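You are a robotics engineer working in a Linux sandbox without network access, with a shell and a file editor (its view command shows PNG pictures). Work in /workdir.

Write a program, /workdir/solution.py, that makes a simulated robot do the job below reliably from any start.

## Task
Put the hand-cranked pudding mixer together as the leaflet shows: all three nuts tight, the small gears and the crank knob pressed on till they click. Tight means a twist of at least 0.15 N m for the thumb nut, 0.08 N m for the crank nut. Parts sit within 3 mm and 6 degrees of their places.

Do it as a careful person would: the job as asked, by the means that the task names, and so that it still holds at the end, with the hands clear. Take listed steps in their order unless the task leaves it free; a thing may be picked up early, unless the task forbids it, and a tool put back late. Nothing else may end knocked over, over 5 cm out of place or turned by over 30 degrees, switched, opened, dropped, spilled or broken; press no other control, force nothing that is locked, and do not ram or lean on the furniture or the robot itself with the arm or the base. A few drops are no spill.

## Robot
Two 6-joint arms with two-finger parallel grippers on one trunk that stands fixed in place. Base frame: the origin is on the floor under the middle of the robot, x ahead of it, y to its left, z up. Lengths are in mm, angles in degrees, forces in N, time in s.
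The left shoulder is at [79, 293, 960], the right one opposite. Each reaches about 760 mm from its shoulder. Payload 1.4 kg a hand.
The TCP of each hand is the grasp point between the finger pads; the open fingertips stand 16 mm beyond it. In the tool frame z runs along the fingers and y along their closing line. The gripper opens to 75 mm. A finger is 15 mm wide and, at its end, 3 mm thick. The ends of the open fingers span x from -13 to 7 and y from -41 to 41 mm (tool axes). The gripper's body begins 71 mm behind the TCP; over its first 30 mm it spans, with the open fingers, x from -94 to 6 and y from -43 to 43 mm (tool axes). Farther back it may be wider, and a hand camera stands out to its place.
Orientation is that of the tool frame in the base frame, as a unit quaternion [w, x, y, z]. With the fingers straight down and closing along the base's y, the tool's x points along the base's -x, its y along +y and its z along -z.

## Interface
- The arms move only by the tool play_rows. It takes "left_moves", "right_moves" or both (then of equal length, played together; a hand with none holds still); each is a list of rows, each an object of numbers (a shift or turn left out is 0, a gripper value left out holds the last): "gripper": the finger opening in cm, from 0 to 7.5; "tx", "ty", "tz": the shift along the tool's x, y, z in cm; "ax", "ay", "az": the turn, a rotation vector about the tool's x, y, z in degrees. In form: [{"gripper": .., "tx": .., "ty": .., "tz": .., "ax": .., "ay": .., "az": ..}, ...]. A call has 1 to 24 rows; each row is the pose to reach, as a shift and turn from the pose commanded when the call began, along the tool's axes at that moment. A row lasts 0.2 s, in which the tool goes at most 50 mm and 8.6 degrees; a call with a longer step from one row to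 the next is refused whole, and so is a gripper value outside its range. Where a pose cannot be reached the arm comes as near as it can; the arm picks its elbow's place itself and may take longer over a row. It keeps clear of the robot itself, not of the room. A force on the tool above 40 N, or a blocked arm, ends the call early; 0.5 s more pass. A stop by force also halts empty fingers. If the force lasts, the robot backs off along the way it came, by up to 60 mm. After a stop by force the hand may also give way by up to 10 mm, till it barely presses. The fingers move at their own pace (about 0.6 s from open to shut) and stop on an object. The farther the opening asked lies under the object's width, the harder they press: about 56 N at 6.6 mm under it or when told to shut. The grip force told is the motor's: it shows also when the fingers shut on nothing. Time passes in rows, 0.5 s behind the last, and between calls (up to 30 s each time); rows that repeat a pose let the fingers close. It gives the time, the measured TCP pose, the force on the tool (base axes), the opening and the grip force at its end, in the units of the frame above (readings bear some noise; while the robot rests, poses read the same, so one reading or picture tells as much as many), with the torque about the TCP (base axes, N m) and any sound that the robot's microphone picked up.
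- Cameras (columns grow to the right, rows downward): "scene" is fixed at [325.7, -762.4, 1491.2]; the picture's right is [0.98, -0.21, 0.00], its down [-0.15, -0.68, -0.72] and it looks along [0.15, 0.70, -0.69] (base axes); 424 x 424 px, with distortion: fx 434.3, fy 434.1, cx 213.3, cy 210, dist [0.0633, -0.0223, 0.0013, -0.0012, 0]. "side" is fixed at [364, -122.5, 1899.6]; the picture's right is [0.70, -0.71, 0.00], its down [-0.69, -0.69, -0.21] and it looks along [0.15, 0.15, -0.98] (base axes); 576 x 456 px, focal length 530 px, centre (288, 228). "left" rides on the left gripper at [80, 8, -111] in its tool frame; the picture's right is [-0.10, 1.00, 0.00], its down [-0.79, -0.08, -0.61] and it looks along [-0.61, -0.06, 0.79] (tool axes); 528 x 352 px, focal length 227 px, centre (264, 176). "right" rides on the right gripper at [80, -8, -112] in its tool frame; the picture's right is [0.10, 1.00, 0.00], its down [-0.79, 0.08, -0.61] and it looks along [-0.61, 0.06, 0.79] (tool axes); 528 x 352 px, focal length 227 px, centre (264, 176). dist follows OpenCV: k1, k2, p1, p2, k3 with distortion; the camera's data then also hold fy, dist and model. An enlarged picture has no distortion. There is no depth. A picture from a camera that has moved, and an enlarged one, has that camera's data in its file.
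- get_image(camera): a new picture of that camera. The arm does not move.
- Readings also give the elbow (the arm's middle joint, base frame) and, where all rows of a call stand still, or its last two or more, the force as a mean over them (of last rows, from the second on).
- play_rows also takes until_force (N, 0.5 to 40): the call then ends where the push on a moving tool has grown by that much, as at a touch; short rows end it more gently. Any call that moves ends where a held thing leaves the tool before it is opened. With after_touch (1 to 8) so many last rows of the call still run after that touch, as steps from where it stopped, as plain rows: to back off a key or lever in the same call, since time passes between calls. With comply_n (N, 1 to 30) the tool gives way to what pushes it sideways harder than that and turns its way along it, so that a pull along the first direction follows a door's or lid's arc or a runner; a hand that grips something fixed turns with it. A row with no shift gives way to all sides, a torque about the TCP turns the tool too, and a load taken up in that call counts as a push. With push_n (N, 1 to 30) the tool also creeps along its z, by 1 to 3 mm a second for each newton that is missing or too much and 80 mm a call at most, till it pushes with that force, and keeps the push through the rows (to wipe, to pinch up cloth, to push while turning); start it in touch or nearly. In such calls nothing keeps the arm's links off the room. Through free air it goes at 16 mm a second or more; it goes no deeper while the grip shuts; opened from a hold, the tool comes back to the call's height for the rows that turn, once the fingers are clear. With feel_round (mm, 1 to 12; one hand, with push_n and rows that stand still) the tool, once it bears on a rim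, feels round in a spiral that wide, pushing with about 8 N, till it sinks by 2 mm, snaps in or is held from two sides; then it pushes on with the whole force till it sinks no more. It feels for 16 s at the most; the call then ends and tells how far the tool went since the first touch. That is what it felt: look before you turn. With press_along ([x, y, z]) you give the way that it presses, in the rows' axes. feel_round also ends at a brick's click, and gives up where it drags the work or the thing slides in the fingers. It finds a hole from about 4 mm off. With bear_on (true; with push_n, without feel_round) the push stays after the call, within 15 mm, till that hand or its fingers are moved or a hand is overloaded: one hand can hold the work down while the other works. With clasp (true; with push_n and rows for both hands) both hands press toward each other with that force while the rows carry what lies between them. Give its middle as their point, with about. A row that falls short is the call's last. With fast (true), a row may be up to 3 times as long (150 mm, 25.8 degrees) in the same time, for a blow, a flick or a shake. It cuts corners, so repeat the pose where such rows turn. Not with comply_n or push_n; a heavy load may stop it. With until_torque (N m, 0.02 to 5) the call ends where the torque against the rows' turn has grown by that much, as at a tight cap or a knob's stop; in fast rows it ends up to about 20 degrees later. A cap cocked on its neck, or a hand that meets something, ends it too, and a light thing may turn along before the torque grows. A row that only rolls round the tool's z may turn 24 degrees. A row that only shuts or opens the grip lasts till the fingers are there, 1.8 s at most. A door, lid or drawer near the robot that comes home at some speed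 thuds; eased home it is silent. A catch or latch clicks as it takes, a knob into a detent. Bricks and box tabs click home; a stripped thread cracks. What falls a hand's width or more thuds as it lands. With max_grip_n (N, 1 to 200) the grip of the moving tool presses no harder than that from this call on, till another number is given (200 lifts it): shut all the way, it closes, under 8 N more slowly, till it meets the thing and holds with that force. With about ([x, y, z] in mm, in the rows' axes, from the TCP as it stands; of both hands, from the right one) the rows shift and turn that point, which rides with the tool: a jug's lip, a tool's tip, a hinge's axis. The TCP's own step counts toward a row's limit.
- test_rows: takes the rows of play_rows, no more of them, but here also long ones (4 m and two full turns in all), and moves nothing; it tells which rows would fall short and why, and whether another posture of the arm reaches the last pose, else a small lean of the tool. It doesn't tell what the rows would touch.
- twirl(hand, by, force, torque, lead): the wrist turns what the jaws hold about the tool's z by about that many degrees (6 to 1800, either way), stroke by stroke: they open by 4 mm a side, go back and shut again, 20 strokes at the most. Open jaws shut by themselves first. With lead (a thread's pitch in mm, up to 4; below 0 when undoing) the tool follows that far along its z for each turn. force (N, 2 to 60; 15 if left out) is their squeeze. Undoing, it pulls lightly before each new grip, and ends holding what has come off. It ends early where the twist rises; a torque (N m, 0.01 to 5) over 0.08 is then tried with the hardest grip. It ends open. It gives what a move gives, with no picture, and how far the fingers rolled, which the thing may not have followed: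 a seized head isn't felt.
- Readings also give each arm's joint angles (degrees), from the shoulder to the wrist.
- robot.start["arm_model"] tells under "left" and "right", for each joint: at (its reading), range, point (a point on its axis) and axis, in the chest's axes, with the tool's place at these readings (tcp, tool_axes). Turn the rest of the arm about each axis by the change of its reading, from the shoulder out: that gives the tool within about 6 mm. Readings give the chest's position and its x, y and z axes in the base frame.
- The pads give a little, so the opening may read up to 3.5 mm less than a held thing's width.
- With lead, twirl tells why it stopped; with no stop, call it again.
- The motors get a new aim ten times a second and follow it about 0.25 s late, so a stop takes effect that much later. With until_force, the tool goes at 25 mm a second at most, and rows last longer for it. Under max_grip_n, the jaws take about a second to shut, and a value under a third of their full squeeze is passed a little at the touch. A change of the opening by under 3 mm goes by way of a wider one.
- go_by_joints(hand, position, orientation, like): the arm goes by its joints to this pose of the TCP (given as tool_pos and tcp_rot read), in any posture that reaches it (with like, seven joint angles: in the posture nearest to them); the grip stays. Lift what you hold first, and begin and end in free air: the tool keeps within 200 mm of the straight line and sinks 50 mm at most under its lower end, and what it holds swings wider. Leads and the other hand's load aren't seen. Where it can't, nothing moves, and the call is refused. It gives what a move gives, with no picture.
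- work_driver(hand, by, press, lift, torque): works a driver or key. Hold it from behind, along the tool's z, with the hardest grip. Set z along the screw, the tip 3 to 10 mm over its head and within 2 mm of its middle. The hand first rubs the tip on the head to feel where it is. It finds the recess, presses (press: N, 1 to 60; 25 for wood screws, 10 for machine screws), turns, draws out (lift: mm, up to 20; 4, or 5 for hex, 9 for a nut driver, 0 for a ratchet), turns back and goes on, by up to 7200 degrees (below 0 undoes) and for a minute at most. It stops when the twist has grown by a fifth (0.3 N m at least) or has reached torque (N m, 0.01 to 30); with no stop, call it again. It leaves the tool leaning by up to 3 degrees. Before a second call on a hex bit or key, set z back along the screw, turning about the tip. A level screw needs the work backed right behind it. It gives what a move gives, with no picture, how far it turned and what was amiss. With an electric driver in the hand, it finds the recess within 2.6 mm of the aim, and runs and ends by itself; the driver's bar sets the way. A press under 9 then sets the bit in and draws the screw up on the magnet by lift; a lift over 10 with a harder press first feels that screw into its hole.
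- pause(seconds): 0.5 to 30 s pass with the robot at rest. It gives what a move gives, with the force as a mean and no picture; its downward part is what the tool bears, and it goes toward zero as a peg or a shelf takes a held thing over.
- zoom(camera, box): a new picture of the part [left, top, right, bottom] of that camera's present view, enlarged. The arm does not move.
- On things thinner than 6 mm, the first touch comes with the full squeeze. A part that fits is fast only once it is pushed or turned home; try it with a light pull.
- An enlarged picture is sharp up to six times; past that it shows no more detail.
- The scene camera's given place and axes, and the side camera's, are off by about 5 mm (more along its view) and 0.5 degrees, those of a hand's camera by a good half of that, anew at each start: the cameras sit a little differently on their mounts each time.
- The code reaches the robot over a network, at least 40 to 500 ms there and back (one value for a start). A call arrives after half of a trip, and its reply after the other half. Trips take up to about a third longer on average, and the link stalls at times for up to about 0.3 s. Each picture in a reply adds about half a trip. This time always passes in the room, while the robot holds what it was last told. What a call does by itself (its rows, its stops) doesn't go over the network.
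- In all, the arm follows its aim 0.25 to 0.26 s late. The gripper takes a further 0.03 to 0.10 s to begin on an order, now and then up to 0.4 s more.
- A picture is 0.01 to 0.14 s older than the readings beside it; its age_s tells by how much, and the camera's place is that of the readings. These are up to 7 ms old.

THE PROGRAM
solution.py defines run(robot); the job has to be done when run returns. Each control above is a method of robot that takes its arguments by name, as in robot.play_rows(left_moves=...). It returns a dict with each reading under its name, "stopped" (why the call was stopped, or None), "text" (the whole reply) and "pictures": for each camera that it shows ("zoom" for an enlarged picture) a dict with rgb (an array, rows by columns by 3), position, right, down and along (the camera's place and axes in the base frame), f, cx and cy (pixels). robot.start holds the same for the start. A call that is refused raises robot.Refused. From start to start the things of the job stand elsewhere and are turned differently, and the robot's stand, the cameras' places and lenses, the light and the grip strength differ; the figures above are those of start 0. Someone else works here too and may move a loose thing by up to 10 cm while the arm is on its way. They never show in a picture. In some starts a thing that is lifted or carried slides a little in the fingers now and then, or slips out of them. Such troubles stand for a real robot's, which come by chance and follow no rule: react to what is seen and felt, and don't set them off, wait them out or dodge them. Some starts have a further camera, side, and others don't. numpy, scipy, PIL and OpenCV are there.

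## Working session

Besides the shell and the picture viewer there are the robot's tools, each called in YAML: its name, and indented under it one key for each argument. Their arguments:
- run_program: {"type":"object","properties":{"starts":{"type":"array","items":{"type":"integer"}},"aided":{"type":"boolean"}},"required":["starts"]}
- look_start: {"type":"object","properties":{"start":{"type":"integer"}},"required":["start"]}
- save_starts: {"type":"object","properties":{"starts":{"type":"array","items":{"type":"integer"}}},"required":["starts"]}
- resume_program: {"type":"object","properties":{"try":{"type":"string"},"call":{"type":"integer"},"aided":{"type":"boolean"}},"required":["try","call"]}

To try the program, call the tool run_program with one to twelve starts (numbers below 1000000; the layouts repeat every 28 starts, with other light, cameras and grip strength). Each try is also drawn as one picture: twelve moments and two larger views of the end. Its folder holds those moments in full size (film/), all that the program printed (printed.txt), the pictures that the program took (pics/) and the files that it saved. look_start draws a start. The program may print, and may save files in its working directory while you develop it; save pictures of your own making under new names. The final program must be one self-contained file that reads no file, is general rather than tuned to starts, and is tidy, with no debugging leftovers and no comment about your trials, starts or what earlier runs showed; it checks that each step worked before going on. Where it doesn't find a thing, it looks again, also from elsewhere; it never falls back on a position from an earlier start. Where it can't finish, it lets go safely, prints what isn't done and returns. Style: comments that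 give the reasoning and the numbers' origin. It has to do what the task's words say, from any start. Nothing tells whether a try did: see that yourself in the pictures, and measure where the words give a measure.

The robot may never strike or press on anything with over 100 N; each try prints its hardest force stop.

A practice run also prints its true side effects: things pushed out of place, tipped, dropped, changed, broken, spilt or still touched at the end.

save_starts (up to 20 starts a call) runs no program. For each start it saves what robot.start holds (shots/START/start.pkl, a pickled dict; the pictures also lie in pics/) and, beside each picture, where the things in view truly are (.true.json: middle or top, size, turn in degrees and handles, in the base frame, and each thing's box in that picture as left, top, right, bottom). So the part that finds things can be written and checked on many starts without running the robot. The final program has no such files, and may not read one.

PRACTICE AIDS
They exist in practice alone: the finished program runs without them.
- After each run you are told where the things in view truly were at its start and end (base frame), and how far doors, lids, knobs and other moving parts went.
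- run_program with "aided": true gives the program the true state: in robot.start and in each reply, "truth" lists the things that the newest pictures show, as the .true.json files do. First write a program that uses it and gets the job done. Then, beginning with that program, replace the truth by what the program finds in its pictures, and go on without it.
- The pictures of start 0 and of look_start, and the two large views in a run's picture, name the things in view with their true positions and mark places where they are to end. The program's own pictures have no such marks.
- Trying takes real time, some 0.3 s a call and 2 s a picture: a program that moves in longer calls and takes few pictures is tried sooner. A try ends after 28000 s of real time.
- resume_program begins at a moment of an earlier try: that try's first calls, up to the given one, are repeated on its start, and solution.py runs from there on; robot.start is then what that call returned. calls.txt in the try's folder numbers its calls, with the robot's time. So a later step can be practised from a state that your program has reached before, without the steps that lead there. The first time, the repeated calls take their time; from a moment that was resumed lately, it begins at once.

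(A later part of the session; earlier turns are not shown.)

```bash
cd /workdir; cat src/10_math.py src/20_shape.py src/25_hand.py src/27_parts.py
```

```text
import copy
import functools
import math
import re

import cv2
import numpy as np
from scipy.spatial import ConvexHull
from scipy.spatial.transform import Rotation

# ======================================================================================
# Poses: 4 x 4 matrices, mm and degrees
# ======================================================================================

UP = np.array([0.0, 0.0, 1.0])


def rot(vector):
    """Rotation matrix of a rotation vector in degrees."""
    return cv2.Rodrigues(np.radians(np.asarray(vector, float)))[0]


def rot_vector(R):
    return np.degrees(Rotation.from_matrix(R[:3, :3]).as_rotvec())


def pose(place=(0, 0, 0), R=None):
    T = np.eye(4)
    T[:3, 3] = place
    if R is not None:
        T[:3, :3] = R
    return T


def upright(place, yaw=0.0):
    return pose(place, rot([0, 0, yaw]))


def inv(T):
    return pose(-T[:3, :3].T @ T[:3, 3], T[:3, :3].T)


def apply(T, points):
    return np.asarray(points, float) @ T[:3, :3].T + T[:3, 3]


def shifted(T, shift):
    return pose(T[:3, 3] + shift, T[:3, :3])


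def nudged(T, step):
    """T shifted by step[:3] and turned about its own origin by step[3:] (outer axes)."""
    return pose(T[:3, 3] + step[:3], rot(step[3:]) @ T[:3, :3])


def gap(A, B):
    """The step for which nudged(B, step) is A."""
    return np.r_[A[:3, 3] - B[:3, 3], rot_vector(A[:3, :3] @ B[:3, :3].T)]


def yaw_of(T):
    return math.degrees(math.atan2(T[1, 0], T[0, 0]))


def lean_of(T):
    return math.degrees(math.acos(np.clip(T[2, 2], -1, 1)))


def wrap(angle, period=360.0):
    return (angle + period / 2) % period - period / 2


def heading(angle):
    return np.array([math.cos(math.radians(angle)), math.sin(math.radians(angle)), 0.0])


def norm(vector):
    return float(np.linalg.norm(vector))


def lengths(vectors):
    return np.sqrt(np.einsum("...i,...i", vectors, vectors))


def unit(vectors):
    return vectors / (lengths(vectors)[..., None] + 1e-12)


# ======================================================================================
# Shapes: the edges that a thing shows, and the convex solids with which it hides edges
# ======================================================================================

def ring(radius, count=24, at=(0, 0), start=0.0):
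    angles = np.radians(start) + np.arange(count) * 2 * math.pi / count
    return np.c_[np.cos(angles), np.sin(angles)] * radius + at


def cog(count, *corners):
    """Outline with `count` teeth, each made of corners (radius, degrees from the tooth's middle)."""
    return np.array([radius * heading(k * 360 / count + angle)[:2] for k in range(count) for radius, angle in corners])


def box(x0, x1, y0, y1):
    return np.array([[x0, y0], [x1, y0], [x1, y1], [x0, y1]], float)


def at_height(outline, z):
    return np.c_[outline, np.full(len(outline), z)]


class Shape:
    """Origin: the middle of the foot; z up. `pitch` is the spacing of the edge samples."""

    SKIN = 0.25     # solids are shrunk by this, so that they don't hide their own edges

    def __init__(self, pitch=1.0):
        self.pitch = pitch
        self.points, self.tangents, self.weights = np.zeros((0, 3)), np.zeros((0, 3)), np.zeros(0)
        self.rods = []          # round bodies: their outline depends on the view
        self.shoulders = []     # rounded top edges: likewise
        self.solids = []        # the planes of each
        self.balls = np.zeros((0, 4))       # the middle and the radius of a ball round each
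        self.hulls = []         # the corners of each convex piece that the hand must keep clear of
        self.corners = np.zeros((0, 3))

    def _add(self, points, tangents, weight):
        self.points = np.r_[self.points, points]
        self.tangents = np.r_[self.tangents, np.broadcast_to(unit(tangents), points.shape)]
        self.weights = np.r_[self.weights, np.full(len(points), weight)]

    def _steps(self, length, least=1, pitch=None):
        count = max(least, round(length / (pitch or self.pitch)))
        return (np.arange(count)[:, None] + 0.5) / count

    def line(self, a, b, weight=1.0):
        a, b = np.array(a, float), np.array(b, float)
        self._add(a + self._steps(norm(b - a)) * (b - a), b - a, weight)

    def loop(self, outline, z, weight=1.0):
        corners = at_height(outline, z)
        for a, b in zip(corners, np.roll(corners, -1, 0)):
            self.line(a, b, weight)

    def circle(self, radius, z, at=(0, 0), weight=1.0, arc=(0, 360)):
        span = math.radians(arc[1] - arc[0])
        angles = math.radians(arc[0]) + span * self._steps(span * radius, 16)[:, 0]
        c, s = np.cos(angles), np.sin(angles)
        self._add(at_height(np.c_[c, s] * radius + at, z), np.c_[-s, c, 0 * c], weight)

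    def solid(self, corners):
        planes = np.unique(ConvexHull(corners).equations.round(5), axis=0)
        planes[:, 3] += self.SKIN
        middle = (corners.min(0) + corners.max(0)) / 2
        self.solids.append(planes)
        self.balls = np.r_[self.balls, [[*middle, lengths(corners - middle).max()]]]
        self.bulk(corners)

    def bulk(self, corners):
        """A convex piece that is in the hand's way, but hides nothing."""
        self.hulls.append(corners)
        self.corners = np.r_[self.corners, corners]

    def prism(self, outline, z0, z1, top=1.0, foot=0.5, side=0.5, filled=True):
        """An outline drawn upward; the numbers weigh its edges (0 leaves them out)."""
        for z, weight in ((z1, top), (z0, foot)):
            if weight:
                self.loop(outline, z, weight)
        for corner in outline if side else ():
            self.line([*corner, z0], [*corner, z1], side)
        if filled:
            self.solid(np.r_[at_height(outline, z0), at_height(outline, z1)])

    def cone(self, r0, z0, r1, z1, at=(0, 0), top=1.0, foot=0.5, side=1.0, filled=True):
        for radius, z, weight in ((r1, z1, top), (r0, z0, foot)):
            if weight:
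                self.circle(radius, z, at, weight)
        if side:
            self.rod([*at, z0], r0, [*at, z1], r1, side)
        if filled:
            count = 32 if r0 > 10 else 16
            self.solid(np.r_[at_height(ring(r0, count, at), z0), at_height(ring(r1, count, at), z1)])

    def rod(self, a, ra, b, rb, weight=1.0):
        self.rods.append((np.array(a, float), ra, np.array(b, float), rb, weight))

    def shoulder(self, radius, z, rounding, at=(0, 0)):
        """The rounded edge of an upright round body with its top at z."""
        self.shoulders.append((np.array([*at, z - rounding]), radius - rounding, rounding))
        self.cone(radius, z - rounding, radius - 0.6 * rounding, z, at, top=0, foot=0, side=0)

    def edges(self, eye):
        """Points, tangents and weights of all edges as seen from `eye` (own frame)."""
        points, tangents, weights = [self.points], [self.tangents], [self.weights]
        for a, ra, b, rb, weight in self.rods:
            length = norm(b - a)
            axis = (b - a) / length
            along = (eye - a) @ axis
            toward = eye - a - along * axis
            cosine = (ra + (rb - ra) * along / length) / (norm(toward) + 1e-9)
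            if abs(cosine) > 0.95:      # seen end-on, it has no straight outline
                continue
            toward = unit(toward)
            steps = self._steps(length, 3)
            for sine in np.array([1, -1]) * math.sqrt(1 - cosine ** 2):
                out = cosine * toward + sine * np.cross(axis, toward)
                p, q = a + ra * out, b + rb * out
                points.append(p + steps * (q - p))
                tangents.append(np.tile(unit(q - p), (len(steps), 1)))
                weights.append(np.full(len(steps), weight))
        for middle, radius, rounding in self.shoulders:
            sight = unit(middle - eye)
            angles = math.atan2(sight[1], sight[0]) + (self._steps(3 * (radius + rounding), 8) - 0.5) * math.pi
            out = np.c_[np.cos(angles), np.sin(angles), 0 * angles]
            normals = unit(abs(sight[2]) * out + (out @ sight)[:, None] * UP)      # at right angles to the sight
            points.append(middle + radius * out + rounding * normals)
            tangents.append(np.cross(normals, sight))
            weights.append(np.ones(len(out)))
        return np.concatenate(points), unit(np.concatenate(tangents)), np.concatenate(weights)

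    def hides(self, eye, points, grow=0.0):
        """Which of the points lie behind or in the solids, seen from `eye` (own frame)."""
        hidden = np.zeros(len(points), bool)
        rays, middles = points - eye, self.balls[:, :3] - eye
        along = middles @ unit(rays).T
        nearest = np.clip(along, 0, lengths(rays))
        grazes = nearest * (2 * along - nearest) > (lengths(middles) ** 2 - (self.balls[:, 3] + 2 * grow) ** 2)[:, None]
        for k in np.flatnonzero(grazes.any(1)):
            planes, near = self.solids[k], np.flatnonzero(grazes[k] & ~hidden)
            rate = planes[:, :3] @ rays[near].T + 1e-9
            cross = (grow - planes[:, 3] - planes[:, :3] @ eye)[:, None] / rate
            hidden[near] = np.where(rate < 0, cross, 0).max(0) < np.where(rate > 0, cross, 1).min(0)
        return hidden


class Group:
    """Several (shape, pose) members that act as one shape."""

    pitch = 1.5

    def __init__(self, members):
        self.members = members
        self.hulls = [apply(T, corners) for shape, T in members for corners in shape.hulls]
        self.corners = np.concatenate(self.hulls)

    def edges(self, eye):
        parts = []
        for shape, T in self.members:
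            points, tangents, weights = shape.edges(apply(inv(T), eye))
            parts.append((apply(T, points), tangents @ T[:3, :3].T, weights))
        return tuple(map(np.concatenate, zip(*parts)))

    def hides(self, eye, points, grow=0.0):
        return np.any([shape.hides(apply(inv(T), eye), apply(inv(T), points), grow) for shape, T in self.members], 0)


def finger_shape(opening, edges=True):
    """Both fingers and the gripper's body in the tool frame, as measured in the hand cameras."""
    shape = Shape()
    # (z, thickness) of a finger's outer edge on the camera's side; (z, x) of its far edge.
    outer = ((14.5, 2.97), (8, 4.11), (0, 5.49), (-8, 6.86), (-13, 7.93), (-30, 14.92), (-47, 21.91))
    far = ((14, -3.7), (8, -10.8), (2, -17.7), (-4, -22.7), (-10, -27.7), (-18, -34.2), (-26, -40.5),
           (-34, -47.6))
    for side in (-1, 1):
        def at(x, out, z):
            return [x, side * (opening / 2 + out), z]

        if edges:
            front = [at(5.8 + 0.0106 * (16 - z), thick, z) for z, thick in outer]
            back = [at(x, 0.045 * (16 - z) - 0.39, z) for z, x in far]
            for chain in (front, back) if opening > 35 else (front,):
                for a, b in zip(chain, chain[1:]):
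                    shape.line(a, b)
            shape.line(at(5.3, 0.6, 16), at(5.3, 1.8, 16), 6)
        else:
            cuts = [[at(x, out, z) for x, out in ((6.3, -0.3), (6.3, thick), (end, inner), (end, inner + 3))]
                    for z, thick, end, inner in ((16.3, 2.8, -3, -0.3), (0, 5.6, -20, 0), (-12, 7.7, -30, 0.5),
                                                 (-50, 23.5, -62, 2), (-70, 24, -90, 2))]
            for a, b in zip(cuts, cuts[1:]):
                shape.solid(np.array(a + b))
    if not edges:
        shape.prism(box(-94, 2, -45, 45), -180, -66, top=0, foot=0, side=0)
    return shape


def lattice(low, high, pitch):
    """Points on the faces of a box."""
    axes = [np.linspace(a, b, max(2, math.ceil((b - a) / pitch) + 1)) for a, b in zip(low, high)]
    points = np.stack(np.meshgrid(*axes), -1).reshape(-1, 3)
    return points[((points == low) | (points == high)).any(1)]


@functools.lru_cache(None)
def hand_points(opening, side):
    """Points all over a hand (tool frame), to be kept clear of things."""
    parts = []
    for z in np.r_[16:-30:-3.5, -30:-75:-8]:
        far = np.interp(-z, [-16, -2, 18, 34, 55, 70], [-3, -18, -34, -48, -75, -92])
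        thick = np.interp(-z, [-16, 13, 47, 70], [2.8, 8, 22, 24])
        for x in np.linspace(far, 6.3, math.ceil((6.3 - far) / (4 if z > -30 else 9)) + 1):
            parts += [[[x, way * (opening / 2 + out), z] for out in (0, thick / 2, thick) for way in (-1, 1)]]
    parts += [lattice([-94, -48, -101], [6, 48, -71], 10), lattice([-100, -32, -200], [-12, 32, -101], 14),
              lattice([-12, -5, -128], [80, 5, -117], 8) + [0, 4 * side, 0],      # the camera's stalk
              lattice([-12, -12, -24], [12, 12, 0], 6) @ rot([0, -37.6, 0]).T + [80, 8 * side, -112]]
    return np.concatenate(parts)


# ======================================================================================
# The parts, measured in close pictures (mm). Each stands on z = 0; x is its long axis.
# ======================================================================================

TABLE = 720.0       # height of the table's top; the calibration ties each arm to it
# How far from the mixer's middle the studs, the beaters, the cover's pins and the crank's pin are.
STUD, SOCKET, PIN, THROW = 111.0, 36.0, 65.0, 50.3


def bowl_shape():
    shape = Shape(2.5)
    shape.cone(77.9, 6.4, 95.5, 90, filled=False)
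    shape.circle(91.8, 90)
    shape.circle(74.3, 7.2)
    rings = [at_height(ring(radius, 32), z) for radius, z in ((77.9, 6.4), (95.5, 90), (75.8, 7.2), (92.8, 90))]
    for k in range(32):
        shape.solid(np.concatenate([points[[k - 1, k]] for points in rings]))
    shape.prism(ring(76, 32), 0, 7.2, top=0, foot=0, side=0)
    shape.pitch = 1.2
    for way in (-1, 1):
        socket, stud = (way * SOCKET, 0), (way * STUD, 0)
        shape.cone(8.9, 7.2, 8.9, 27.1, socket, foot=0.3)
        shape.circle(5.6, 27.1, socket)
        shape.prism(box(way * 93.6, way * 125.7, -18.8, 18.8), 82.1, 89.3, top=0, foot=0, side=0)
        for z in (82.1, 89.3):
            shape.line([way * 125.7, -17, z], [way * 125.7, 17, z], 0.5)
            for y in (-18.8, 18.8):
                shape.line([way * 95.6, y, z], [way * 123.7, y, z], 0.5)
        shape.cone(3.8, 89.3, 3.8, 111, stud, top=0, foot=0)
        shape.circle(2.9, 112, stud, 0.5)
    return shape


def small_gear_shape():
    shape = Shape(0.7)
    teeth = cog(12, (10.9, -12), (13.45, -4), (13.45, 4), (10.9, 12))
    shape.prism(teeth, 0, 12, foot=0.3, side=0, filled=False)
    shape.cone(10.9, 0, 10.9, 12, top=0, foot=0, side=0)
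    for tooth in teeth.reshape(12, 4, 2):
        shape.prism(tooth, 0, 12, top=0, foot=0, side=0)
        for corner in tooth[1:3]:
            shape.line([*corner, 0], [*corner, 12], 0.2)
    shape.cone(7.8, 12, 7.8, 16.2, top=0.3)
    shape.shoulder(7.8, 17, 0.8)
    return shape


def large_gear_shape():
    shape = Shape(0.9)
    teeth = cog(24, (23, 1.5), (25.5, 5.5), (25.5, 9.5), (23, 13.5))
    shape.prism(teeth, 0, 12, foot=0.3, side=0, filled=False)
    shape.cone(23.7, 0, 23.7, 12, top=0, foot=0, side=0)
    shape.rod([0, 0, 0], 25.4, [0, 0, 12], 25.4)
    shape.cone(10, 12, 10, 24.5, top=0.5, foot=1)
    shape.prism(ring(9.3, 6, start=30), 24.5, 32.7, side=1)
    shape.loop(ring(7.85, 6, start=30), 34)
    shape.circle(4.2, 34, weight=2)
    return shape


def nut_shape(radius, height, bore):
    shape = Shape(0.6)
    flutes = cog(18, (1.021 * radius, 0), (0.979 * radius, 10))
    shape.prism(flutes, 3, height, foot=0.7, side=0, filled=False)
    for corner in flutes[::2]:
        shape.line([*corner, 3], [*corner, height], 0.15)
    shape.cone(0.99 * radius, 3, 0.99 * radius, height, top=0, foot=0, side=0)
    shape.circle(bore, height, weight=2)
    shape.cone(0.7 * radius, 0, 0.7 * radius, 3, top=0, foot=0, side=0)
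    return shape


def knob_shape():
    shape = Shape(0.7)
    shape.cone(9, 0, 9, 15, top=0, foot=1)
    shape.cone(9, 15, 12, 22, top=0.5)
    shape.cone(12, 22, 12, 31.2, top=0, foot=0)
    shape.shoulder(12, 36, 4.8)
    return shape


def beater_shape():
    shape = Shape(1.2)
    shape.cone(4, 0, 4, 88, top=0)
    shape.cone(3, 90, 3, 101.3, top=0, foot=0)
    shape.cone(3, 101.3, 1.5, 104, foot=0)
    for k in range(4):
        bends = [out * heading(45 + 90 * k) + z * UP
                 for out, z in ((4, 23.4), (25.1, 27.9), (28.2, 47.6), (16.2, 65.9), (4, 70.9))]
        for a, b in zip(bends, bends[1:]):
            shape.rod(a, 1.35, b, 1.35, 0.6)
    shape.bulk(np.r_[at_height(ring(29), 26), at_height(ring(29), 50)])
    shape.bulk(np.r_[at_height(ring(22), 50), at_height(ring(22), 70)])
    return shape


def bridge_shape():
    shape = Shape(1.5)
    shape.prism(box(-126, 126, -28, 28), 0, 8)
    shape.pitch = 0.8
    for way in (-1, 1):
        shape.circle(4.3, 8, (way * STUD, 0))
        shape.circle(4.2, 8, (way * SOCKET, 0))
        shape.cone(2.9, 8, 2.9, 20, (way * PIN, 0), top=0.5, foot=0.3, side=0.5)
    shape.cone(4, 8, 4, 42.5, top=0.3, foot=0.3, side=0.6)
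    shape.cone(3, 42.5, 3, 53.5, top=0.6, foot=0)
    return shape


def cover_shape():
    shape = Shape(1.2)
    shape.prism(box(-55.6, 55.6, -29.5, 29.5), 0, 23)
    shape.circle(10.8, 23)
    for way in (-1, 1):
        shape.prism(box(way * 55.6, way * 73, -9, 9), 0, 4.6)
        shape.circle(3.75, 4.6, (way * PIN, 0))
    return shape


def crank_shape():
    shape = Shape(0.8)
    shape.cone(14.6, 0, 14.6, 8.5, top=0)
    shape.circle(14.6, 8.5, arc=(32, 328))
    shape.loop(ring(9.65, 6, start=30), 8.5, 1.5)
    shape.prism(box(12.5, 59, -7.5, 7.5), 0, 7.8, top=0, foot=0, side=0)
    for z, weight in ((7.8, 1), (0, 0.5)):
        corners = at_height(box(12.5, 59, -7.5, 7.5), z)
        for a, b in zip(corners, corners[1:]):
            shape.line(a, b, weight)
    shape.cone(4, 7.8, 4, 21.5, (THROW, 0), top=0)
    shape.circle(3.1, 22.8, (THROW, 0))
    return shape


def lid_shape():
    """Its origin is the middle of its arc, which comes to lie over the middle of the bowl."""
    def segment(radius, y, count):
        angles = np.linspace(math.asin(y / radius), math.pi - math.asin(y / radius), count)
        return np.c_[np.cos(angles), np.sin(angles)] * radius

    shape = Shape(1.5)
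    shape.prism(segment(98.2, 30.3, 33), 5.5, 8.1, side=0)
    shape.prism(segment(91, 33.4, 17), 0, 5.5, top=0, side=0)
    shape.pitch = 0.8
    shape.cone(7.8, 8.1, 7.8, 17.3, (0, 60), top=0, foot=1)
    shape.cone(9.8, 17.3, 9.8, 25, (0, 60), top=0, foot=1)
    shape.shoulder(9.8, 27.8, 2.8, (0, 60))
    return shape


def tray_shape():
    def outline(inset):
        return np.concatenate([ring(13 - inset, 16, (x * 124.5, y * 137), 90 * k)[:5]
                               for k, (x, y) in enumerate(((1, 1), (-1, 1), (-1, -1), (1, -1)))])

    shape = Shape(4)
    outer, inner = outline(0), outline(6)
    shape.prism(outer, 0, 11, foot=1, side=0, filled=False)
    shape.loop(inner, 11, 0.5)
    shape.prism(inner, 0, 4, top=0, foot=0, side=0)
    for k in range(len(outer)):
        shape.bulk(np.r_[at_height(outer[[k - 1, k]], 12), at_height(inner[[k - 1, k]], 12)])
    return shape


def tube_shape():
    shape = Shape()
    shape.cone(9, 0, 9, 20)
    shape.circle(5.4, 20)
    return shape


def evenly(outline, pitch):
    """Points along a closed outline, at most `pitch` apart."""
    return np.concatenate([np.linspace(a, b, math.ceil(norm(b - a) / pitch), endpoint=False)
                           for a, b in zip(outline, np.roll(outline, -1, 0))])


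def underside(corners):
    """A grid of points all over the foot of a convex piece."""
    outline = cv2.convexHull(corners[:, :2].astype(np.float32))
    xs, ys = (np.arange(low + 2, high, 8.0) for low, high in zip(corners.min(0)[:2], corners.max(0)[:2]))
    inside = [(x, y) for x in xs for y in ys if cv2.pointPolygonTest(outline, (x, y), False) > 0]
    return at_height(np.reshape(inside, (-1, 2)), corners[:, 2].min())


ANY = range(0, 360, 15)
ALONG = (0, 180)


class Kind:
    """A kind of thing, and how it is held.

    period: the turn after which it looks the same (0 if round); spins: those after which it fits
    the same; handles: for each, the lowest point that the fingertips reach on the upright line
    through it, its width, and the hand's headings that fit. All but the first are makeshifts."""

    def __init__(self, name, shape, count=1, period=360, spins=ANY, handles=()):
        self.name, self.shape, self.count, self.period = name, shape, count, period
        self.spins, self.handles = spins, handles
        self.height = shape.corners[:, 2].max()
        self.rim = at_height(evenly(cv2.convexHull(shape.corners[:, :2].astype(np.float32))[:, 0], 12), 0)
        self.points = np.concatenate([shape.corners] + [underside(corners) for corners in shape.hulls])
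        self.middle = (self.rim.min(0) + self.rim.max(0)) / 2
        self.extent = lengths(self.rim - self.middle).max()


BOWL = Kind("bowl", bowl_shape(), period=180)
TRAY = Kind("tray", tray_shape(), 2, 180)
TUBE = Kind("holder tube", tube_shape(), 2, 0)      # these stand fixed on one of the trays
BEATER = Kind("beater", beater_shape(), 2, 90, ANY, [((0, 0, 77), 8, ANY)])
BRIDGE = Kind("bridge", bridge_shape(), 1, 180, ALONG, [((0, 0, 24), 8, ANY)])
THUMB_NUT = Kind("thumb nut", nut_shape(14, 15, 4.27), 2, 20, ANY, [((0, 0, 3.5), 28, ANY), ((0, 0, 9.2), 28, ANY)])
SMALL_GEAR = Kind("small gear", small_gear_shape(), 2, 30, ANY, [((0, 0, 3), 23, ANY), ((0, 0, 7), 23, ANY)])
LARGE_GEAR = Kind("large gear", large_gear_shape(), 1, 60, range(0, 360, 60), [((0, 0, 15), 20, ANY)])
COVER = Kind("cover", cover_shape(), 1, 180, ALONG, [((0, 0, 8), 59, ALONG), ((0, 0, 14), 59, ALONG),
                                                     ((30, 0, 14), 59, ALONG), ((-30, 0, 14), 59, ALONG)])
CRANK = Kind("crank arm", crank_shape(), 1, 360, ALONG, [((0, 0, 2.5), 27.6, (-30, -15, 0, 15, 30, 150, 165, 180, 195, 210)),
                                                         ((29, 0, 2), 15, ALONG), ((THROW, 0, 11), 8, ANY)])
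CRANK_NUT = Kind("crank nut", nut_shape(12, 13, 3.23), 1, 20, ANY, [((0, 0, 3.5), 24, ANY), ((0, 0, 9.2), 24, ANY)])
KNOB = Kind("crank knob", knob_shape(), 1, 0, ANY, [((0, 0, 19), 24, ANY)])
LID = Kind("splash lid", lid_shape(), 2, 360, (0,), [((0, 60, 13), 20, ANY)])
PARTS = (BEATER, BRIDGE, THUMB_NUT, SMALL_GEAR, LARGE_GEAR, COVER, CRANK, CRANK_NUT, KNOB, LID)


class Thing:
    def __init__(self, kind, T):
        self.kind, self.shape, self.T = kind, kind.shape, T
        self.tight = False
```

```bash
cd /workdir; cat src/30_view.py src/40_kin.py
```

```text
# ======================================================================================
# Pictures, and fitting shapes to their edges
# ======================================================================================

def sample(image, pixels):
    grid = np.asarray(pixels, np.float32).reshape(len(pixels), -1, 2)
    values = cv2.remap(image, grid, None, cv2.INTER_LINEAR, borderMode=cv2.BORDER_REPLICATE)
    return values.reshape(np.shape(pixels)[:-1] + image.shape[2:])


def brightness(colours):
    return (colours[..., 0] + colours[..., 1] + colours[..., 2]) / 3


class View:
    """A picture with the pose T of its camera (x right, y down, z along the view)."""

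    def __init__(self, picture, T=None, cover=()):
        self.rgb = np.asarray(picture["rgb"])
        self.size = np.array(self.rgb.shape[1::-1])
        self.f = float(picture["f"])
        self.centre = np.array([picture["cx"], picture["cy"]]) - 0.5     # pixel middles
        if picture.get("dist") is not None:
            lens = np.array([[self.f, 0, self.centre[0]], [0, self.f, self.centre[1]], [0, 0, 1]])
            self.rgb = cv2.undistort(self.rgb, lens, np.array(picture["dist"], float))
        self.told = camera_pose(picture)
        self.T = self.told if T is None else T
        self.cover = list(cover)        # (shape, pose in the camera's frame): the own hand
        self.free = None                # if given: 1 for the pixels that no known thing explains

    @property
    def eye(self):
        return self.T[:3, 3]

    def moved(self, T):
        """The same picture, taken as from another pose, with nothing known to hide it."""
        view = copy.copy(self)
        view.T, view.cover = T, []
        return view

    def without(self, things):
        """The same view, with the hand and the (shape, pose) things blotted out of its grain."""
        view = copy.copy(self)
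        view.free = np.ones(self.rgb.shape[:2], np.uint8)
        for shape, T in [(shape, self.T @ T) for shape, T in self.cover] + list(things):
            for corners in shape.hulls:
                corners = apply(T, corners)
                # A tray's floor has no edges of its own, and parts stand on it.
                if self.local(corners)[:, 2].min() > 20 and corners[:, 2].max() > TABLE + 6:
                    outline = cv2.convexHull(self.pixels(corners).round().astype(np.int32))
                    cv2.fillConvexPoly(view.free, outline, 0)
                    cv2.polylines(view.free, [outline], True, 0, 9)     # allows for 3 mm of error
        return view

    def frame(self, points, margin):
        """A box to enlarge that holds the points; six times is the most that gains detail."""
        pixels = self.pixels(points)
        low, high = pixels.min(0), pixels.max(0)
        share = ((high - low + 2 * margin * self.scale(np.mean(points, 0))) / self.size).max()
        size = np.round(self.size * np.clip(share, 1 / 6, 1))
        corner = np.clip(np.round((low + high - size) / 2), 0, self.size - size)
        return np.r_[corner, corner + size].astype(int).tolist()

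    def local(self, points):
        return (points - self.eye) @ self.T[:3, :3]

    def pixels(self, points):
        local = self.local(np.asarray(points, float))
        return self.f * local[..., :2] / np.maximum(local[..., 2:], 1.0) + self.centre

    def rays(self, pixels):
        flat = (np.asarray(pixels, float) - self.centre) / self.f
        return np.concatenate([flat, np.ones_like(flat[..., :1])], -1) @ self.T[:3, :3].T

    def on_plane(self, pixels, z):
        rays = self.rays(pixels)
        return self.eye + rays * (z - self.eye[2]) / np.minimum(rays[..., 2:], -1e-3)

    def scale(self, point):
        """Pixels to the mm at that point."""
        return self.f / max(self.local(np.asarray(point, float))[2], 40.0)

    def frames(self, points):
        """Which points are in the picture, by 3 pixels or more."""
        u, v = self.pixels(points).T
        return (u > 3) & (u < self.size[0] - 4) & (v > 3) & (v < self.size[1] - 4) & (self.local(points)[:, 2] > 20)

    def shows(self, points, things=()):
        """Which points are in the picture and not behind the hand or the (shape, pose) things."""
        shown = self.frames(points)
        blockers = [(shape, self.T @ T, 1.2) for shape, T in self.cover]
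        for shape, T, grow in blockers + [(shape, T, 0.0) for shape, T in things]:
            back = inv(T)
            shown[shown] = ~shape.hides(apply(back, self.eye), apply(back, points[shown]), grow)
        return shown

    # Only the latest results are kept: for all the views of a search they would fill half a gigabyte.
    @functools.lru_cache(8)
    def blurred(self, sigma):
        return cv2.GaussianBlur(self.rgb.astype(np.float32), (0, 0), sigma)

    @functools.lru_cache(8)
    def grain(self, sigma=0):
        """Edge strength times (cos, sin) of twice the edge's angle, spread by `sigma` pixels.

        Clutter averages out to nothing in such a map, while an outline adds up."""
        if sigma:
            return cv2.GaussianBlur(self.grain(), (0, 0), sigma) * math.hypot(1, sigma / 1.4)
        image = self.blurred(0.8)
        gx, gy = (cv2.Sobel(image, cv2.CV_32F, *d, scale=0.25) for d in ((1, 0), (0, 1)))
        level = (brightness(image) + 25) ** 2 / 3
        parts = np.dstack([brightness(gx * gx - gy * gy) / level, 2 * brightness(gx * gy) / level])
        return parts * ((1 if self.free is None else self.free) / (lengths(parts) + 0.15 ** 2))[..., None]

    def agreement(self, edges, poses, blur, most=160):
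        """For each pose: how well the picture's grain follows the edges (own frame), within `blur` mm.
        With several columns of weights, there is a score for each."""
        if len(edges[0]) < 8 or not len(poses):
            return np.zeros(len(poses))
        if len(edges[0]) > most:
            edges = [part[np.linspace(0, len(part) - 1, most).astype(int)] for part in edges]
        points, tangents, weights = (np.asarray(part, np.float32) for part in edges)
        local = (inv(self.T)[:3] @ poses).astype(np.float32).transpose(1, 0, 2)
        sigma = min(max(blur * self.f / max(float(local[2, :, 3].mean()), 40), 1), 24)
        image = self.grain(round(1.4 ** round(math.log(sigma, 1.4))))       # a few widths serve for all
        scores = []
        for first in range(0, len(poses), 200):     # in batches that fit the processor's cache
            turns, shifts = local[:, first:first + 200, :3], local[:, first:first + 200, 3:]
            (x, y, z), (dx, dy, dz) = turns @ points.T + shifts, turns @ tangents.T
            z = np.maximum(z, 20)
            x, y = x / z, y / z
            dx, dy = dx - x * dz, dy - y * dz
            grain = cv2.remap(image, self.f * x + float(self.centre[0]), self.f * y + float(self.centre[1]), cv2.INTER_LINEAR)
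            xx, yy = dx * dx, dy * dy
            match = (grain[..., 0] * (yy - xx) - grain[..., 1] * 2 * dx * dy) / (xx + yy + 1e-9)
            scores.append(np.minimum(match, 1) @ weights)
        return np.concatenate(scores) / (weights.sum(0) + 1e-9)

    def outline(self, shape, T, things=()):
        """The shape's visible edge samples (own frame): points, tangents, weights."""
        points, tangents, weights = shape.edges(apply(inv(T), self.eye))
        shown = self.shows(apply(T, points), [(shape, T), *things])
        return points[shown], tangents[shown], weights[shown]

    def across(self, points, tangents):
        """Pixels of edge points, and unit vectors across the edge there."""
        pixels = self.pixels(points)
        along = unit(self.pixels(points + 0.1 * tangents) - pixels)
        return pixels, np.stack([-along[..., 1], along[..., 0]], -1)

    def steps_near(self, pixels, normals, reach, keep=4):
        """The strongest colour steps within `reach` pixels across each edge sample.

        Returns their offsets in pixels and their strengths (0 to 1). Strength is contrast
        relative to the brightness there, so that shade and sunlight count alike."""
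        stride = max(1, round(reach / 14))
        offsets = np.arange(-math.ceil(reach / stride) - 2, math.ceil(reach / stride) + 3) * stride
        line = pixels[:, None] + offsets[:, None] * normals[:, None]
        along = np.stack([normals[:, 1], -normals[:, 0]], 1)[:, None] * 1.5 * stride
        image = self.blurred(0.7 * stride)
        before, middle, after = (sample(image, line + k * along) for k in (-1, 0, 1))
        profile = (before + middle + after) / 3
        slope = lengths(profile[:, 2:] - profile[:, :-2])
        askew = lengths(after - before)[:, 1:-1] / 1.5
        contrast = np.maximum(slope - askew, 0) / (brightness(profile[:, 1:-1]) + 25)
        left, peak, right = slope[:, :-2], slope[:, 1:-1], slope[:, 2:]
        strength = contrast[:, 1:-1] ** 2 / (contrast[:, 1:-1] ** 2 + 0.12 ** 2)
        strength *= (peak >= left) & (peak > right)
        place = offsets[2:-2] + stride * (right - left) / (2 * np.maximum(2 * peak - left - right, 1e-3))
        best = np.argsort(-strength, 1)[:, :keep]
        return np.take_along_axis(place, best, 1), np.take_along_axis(strength, best, 1)


def camera_pose(picture):
    axes = np.c_[picture["right"], picture["down"], picture["along"]]
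    return pose(picture["position"], Rotation.from_matrix(axes).as_matrix())


class Fit:
    """A fitted pose T, the share `score` of its visible edges that the pictures bear out,
    their length `seen` in mm, and the information matrix `info` (mm, degrees) of T."""

    def __init__(self, T, score=0.0, seen=0.0, info=None):
        self.T, self.score, self.seen = T, score, seen
        self.info = np.zeros((6, 6)) if info is None else info


def edge_terms(view, shape, T, things, reach):
    """For the visible samples: how each moves across its edge per step of T (pixels), the
    picture's steps near it, their strengths, the sample's weight, and pixels to the mm."""
    points, tangents, weights = view.outline(shape, T, things)
    if len(points) < 4:
        return None
    points = apply(T, points)
    pixels, normals = view.across(points, tangents @ T[:3, :3].T)
    local = view.local(points)
    scale = view.f / local[:, 2]
    sway = np.c_[normals, -(normals * local[:, :2]).sum(1) / local[:, 2]] * scale[:, None]
    sway = sway @ view.T[:3, :3].T
    rows = np.c_[sway, np.radians(np.cross(points - T[:3, 3], sway))]
    offsets, strengths = view.steps_near(pixels, normals, max(3.0, reach * np.median(scale)))
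    return rows, offsets, strengths, weights, scale


def fit(views, shape, T, spread, things=(), reach=2.0, anchor=None):
    """Draw the shape from pose T onto the edges in the views.

    `spread` holds six standard deviations (or their covariance) round `anchor` (T if left
    out); `reach` is how far in mm the edges may lie from where T puts them."""
    spread = np.asarray(spread, float)
    prior = np.linalg.inv(spread) if spread.ndim == 2 else np.diag(spread ** -2.0)
    anchor = T if anchor is None else anchor
    reaches = [reach]
    while reaches[-1] > 0.7:
        reaches.append(reaches[-1] / 2.2)
    for reach in reaches + reaches[-1:]:
        terms = [t for t in (edge_terms(v, shape, T, things, reach) for v in views) if t]
        if not terms:
            return Fit(T)
        rows, offsets, strengths, weights, scale = map(np.concatenate, zip(*terms))
        step, pull = np.zeros(6), gap(anchor, T)
        for width in (0.6, 0.5, 0.4, 0.3, 0.3, 0.3):
            # Each sample is shared among its steps by their nearness; 0.15 stands for "none".
            sigma = np.maximum(width * reach * scale, 0.7)
            miss = offsets - (rows @ step)[:, None]
            like = strengths * np.exp(-0.5 * (miss / sigma[:, None]) ** 2)
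            share = like / (like.sum(1, keepdims=True) + 0.15) * (weights / sigma ** 2)[:, None]
            info = rows.T @ (rows * share.sum(1)[:, None])
            step = np.linalg.solve(info + prior, rows.T @ (share * offsets).sum(1) + prior @ pull)
        T = nudged(T, step)
    miss = (offsets - (rows @ step)[:, None]) / np.maximum(0.3 * scale, 0.9)[:, None]
    borne = (strengths * np.exp(-0.5 * miss ** 2)).max(1)
    return Fit(T, float(borne @ weights / weights.sum()), weights.sum() * shape.pitch, info)


def poses_at(xs, ys, zs, yaws):
    """Upright poses on a grid."""
    x, y, z, yaw = (part.ravel() for part in np.meshgrid(xs, ys, zs, np.radians(yaws)))
    poses = np.tile(np.eye(4), (len(x), 1, 1))
    poses[:, :3, 3] = np.c_[x, y, z]
    poses[:, 0, 0], poses[:, 1, 0] = np.cos(yaw), np.sin(yaw)
    poses[:, 1, 1], poses[:, 0, 1] = np.cos(yaw), -np.sin(yaw)
    return poses


def peaks(poses, scores, count, apart):
    """The best poses that lie at least `apart` mm from each other, with their scores."""
    found, scores = [], scores.copy()
    while len(found) < count and len(scores) and scores.max() > 0:
        best = scores.argmax()
        found.append((poses[best], scores[best]))
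        scores[lengths(poses[:, :3, 3] - poses[best, :3, 3]) < apart] = 0
    return found


# ======================================================================================
# The arm's geometry
# ======================================================================================

DOWN = np.diag([-1.0, 1.0, -1.0])


def facing(yaw, tilt=0.0):
    """Tool axes: fingers down, camera behind them as seen along `yaw`, tipped forward by `tilt`."""
    return rot([0, 0, yaw]) @ rot([0, -tilt, 0]) @ DOWN


class Linkage:
    """Kinematics of one arm. Joints: base yaw, three pitches, wrist yaw and roll, with the
    signs of the right arm; the lengths are those of robot.start["arm_model"]."""

    UPPER, FORE, BEND = 264.0, math.hypot(245, 60), math.degrees(math.atan2(60, 245))
    HUB, WRIST, HAND, ASIDE = 20.0, 74.0, 166.3, 44.0
    # The joints' ranges; the elbow is kept from quite straight, where it could not be steered.
    LOW, HIGH = np.array([-148, -88, 19, -88, 2, -118.0]), np.array([148, 118, 175, 88, 178, 118.0])
    # The kg of each link that each joint bears: guesses, since the calibration scales the sag.
    BORNE = np.triu(np.tile([1.4, 1.0, 0.45, 0.4, 0.7], (6, 1)), -1)

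    def __init__(self, base):
        self.base = np.array(base, float)

    def chain(self, q):
        """The tool's pose, and a point on each joint's axis with that axis."""
        out, side = heading(q[0]), heading(q[0] + 90)

        def pitched(angle):
            return math.sin(math.radians(angle)) * out + math.cos(math.radians(angle)) * UP

        shoulder = self.base + self.HUB * out
        elbow = shoulder + self.UPPER * pitched(q[1])
        wrist = elbow + self.FORE * pitched(q[1] + q[2] - self.BEND)
        neck, across = pitched(q[1:4].sum()), pitched(q[1:4].sum() + 90)
        z = math.sin(math.radians(q[4])) * neck - math.cos(math.radians(q[4])) * side
        x = math.cos(math.radians(q[5])) * across + math.sin(math.radians(q[5])) * np.cross(z, across)
        knuckle = wrist + self.WRIST * neck
        T = pose(knuckle + self.HAND * z + self.ASIDE * x, np.c_[x, np.cross(z, x), z])
        return T, np.array([self.base, shoulder, elbow, wrist, knuckle, knuckle]), \
            np.array([UP, side, side, side, -across, z])

    def spare(self, q):
        """How far the joint that is nearest to a stop is from it."""
        return float(min((q - self.LOW).min(), (self.HIGH - q).min()))

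    def joints(self, T, nearest=False):
        """Joint angles for a tool pose; beyond the stretched arm None, or the nearest."""
        x, z = T[:3, 0], T[:3, 2]
        knuckle = T[:3, 3] - self.HAND * z - self.ASIDE * x - self.base
        yaw = math.degrees(math.atan2(knuckle[1], knuckle[0]))
        out, side = heading(yaw), heading(yaw + 90)
        neck = unit(z - (z @ side) * side)
        pitch = math.degrees(math.atan2(neck @ out, neck[2])) % 360
        across = np.cross(side, neck)
        wrist = knuckle - self.WRIST * neck - self.HUB * out
        cosine = (wrist @ wrist - self.UPPER ** 2 - self.FORE ** 2) / (2 * self.UPPER * self.FORE)
        if abs(cosine) > 1 and not nearest:
            return None
        cosine = np.clip(cosine, -1, 1)
        bend = math.acos(cosine)
        shoulder = math.degrees(math.atan2(wrist @ out, wrist[2])
                                - math.atan2(self.FORE * math.sin(bend), self.UPPER + self.FORE * cosine))
        elbow = math.degrees(bend) + self.BEND
        return np.array([yaw, shoulder, elbow, pitch - shoulder - elbow,
                         math.degrees(math.acos(np.clip(-z @ side, -1, 1))),
                         math.degrees(math.atan2(x @ np.cross(z, across), x @ across))])

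    def weight(self, q):
        """Gravity's torque on each joint in N m."""
        T, points, axes = self.chain(q)
        places = [(points[1] + points[2]) / 2, (points[2] + points[3]) / 2, points[4],
                  points[5] + 35 * axes[5], apply(T, [-self.ASIDE, 0, -95])]
        moments = self.BORNE @ places - self.BORNE.sum(1)[:, None] * points
        return 0.00981 * (moments[:, 0] * axes[:, 1] - moments[:, 1] * axes[:, 0])
```

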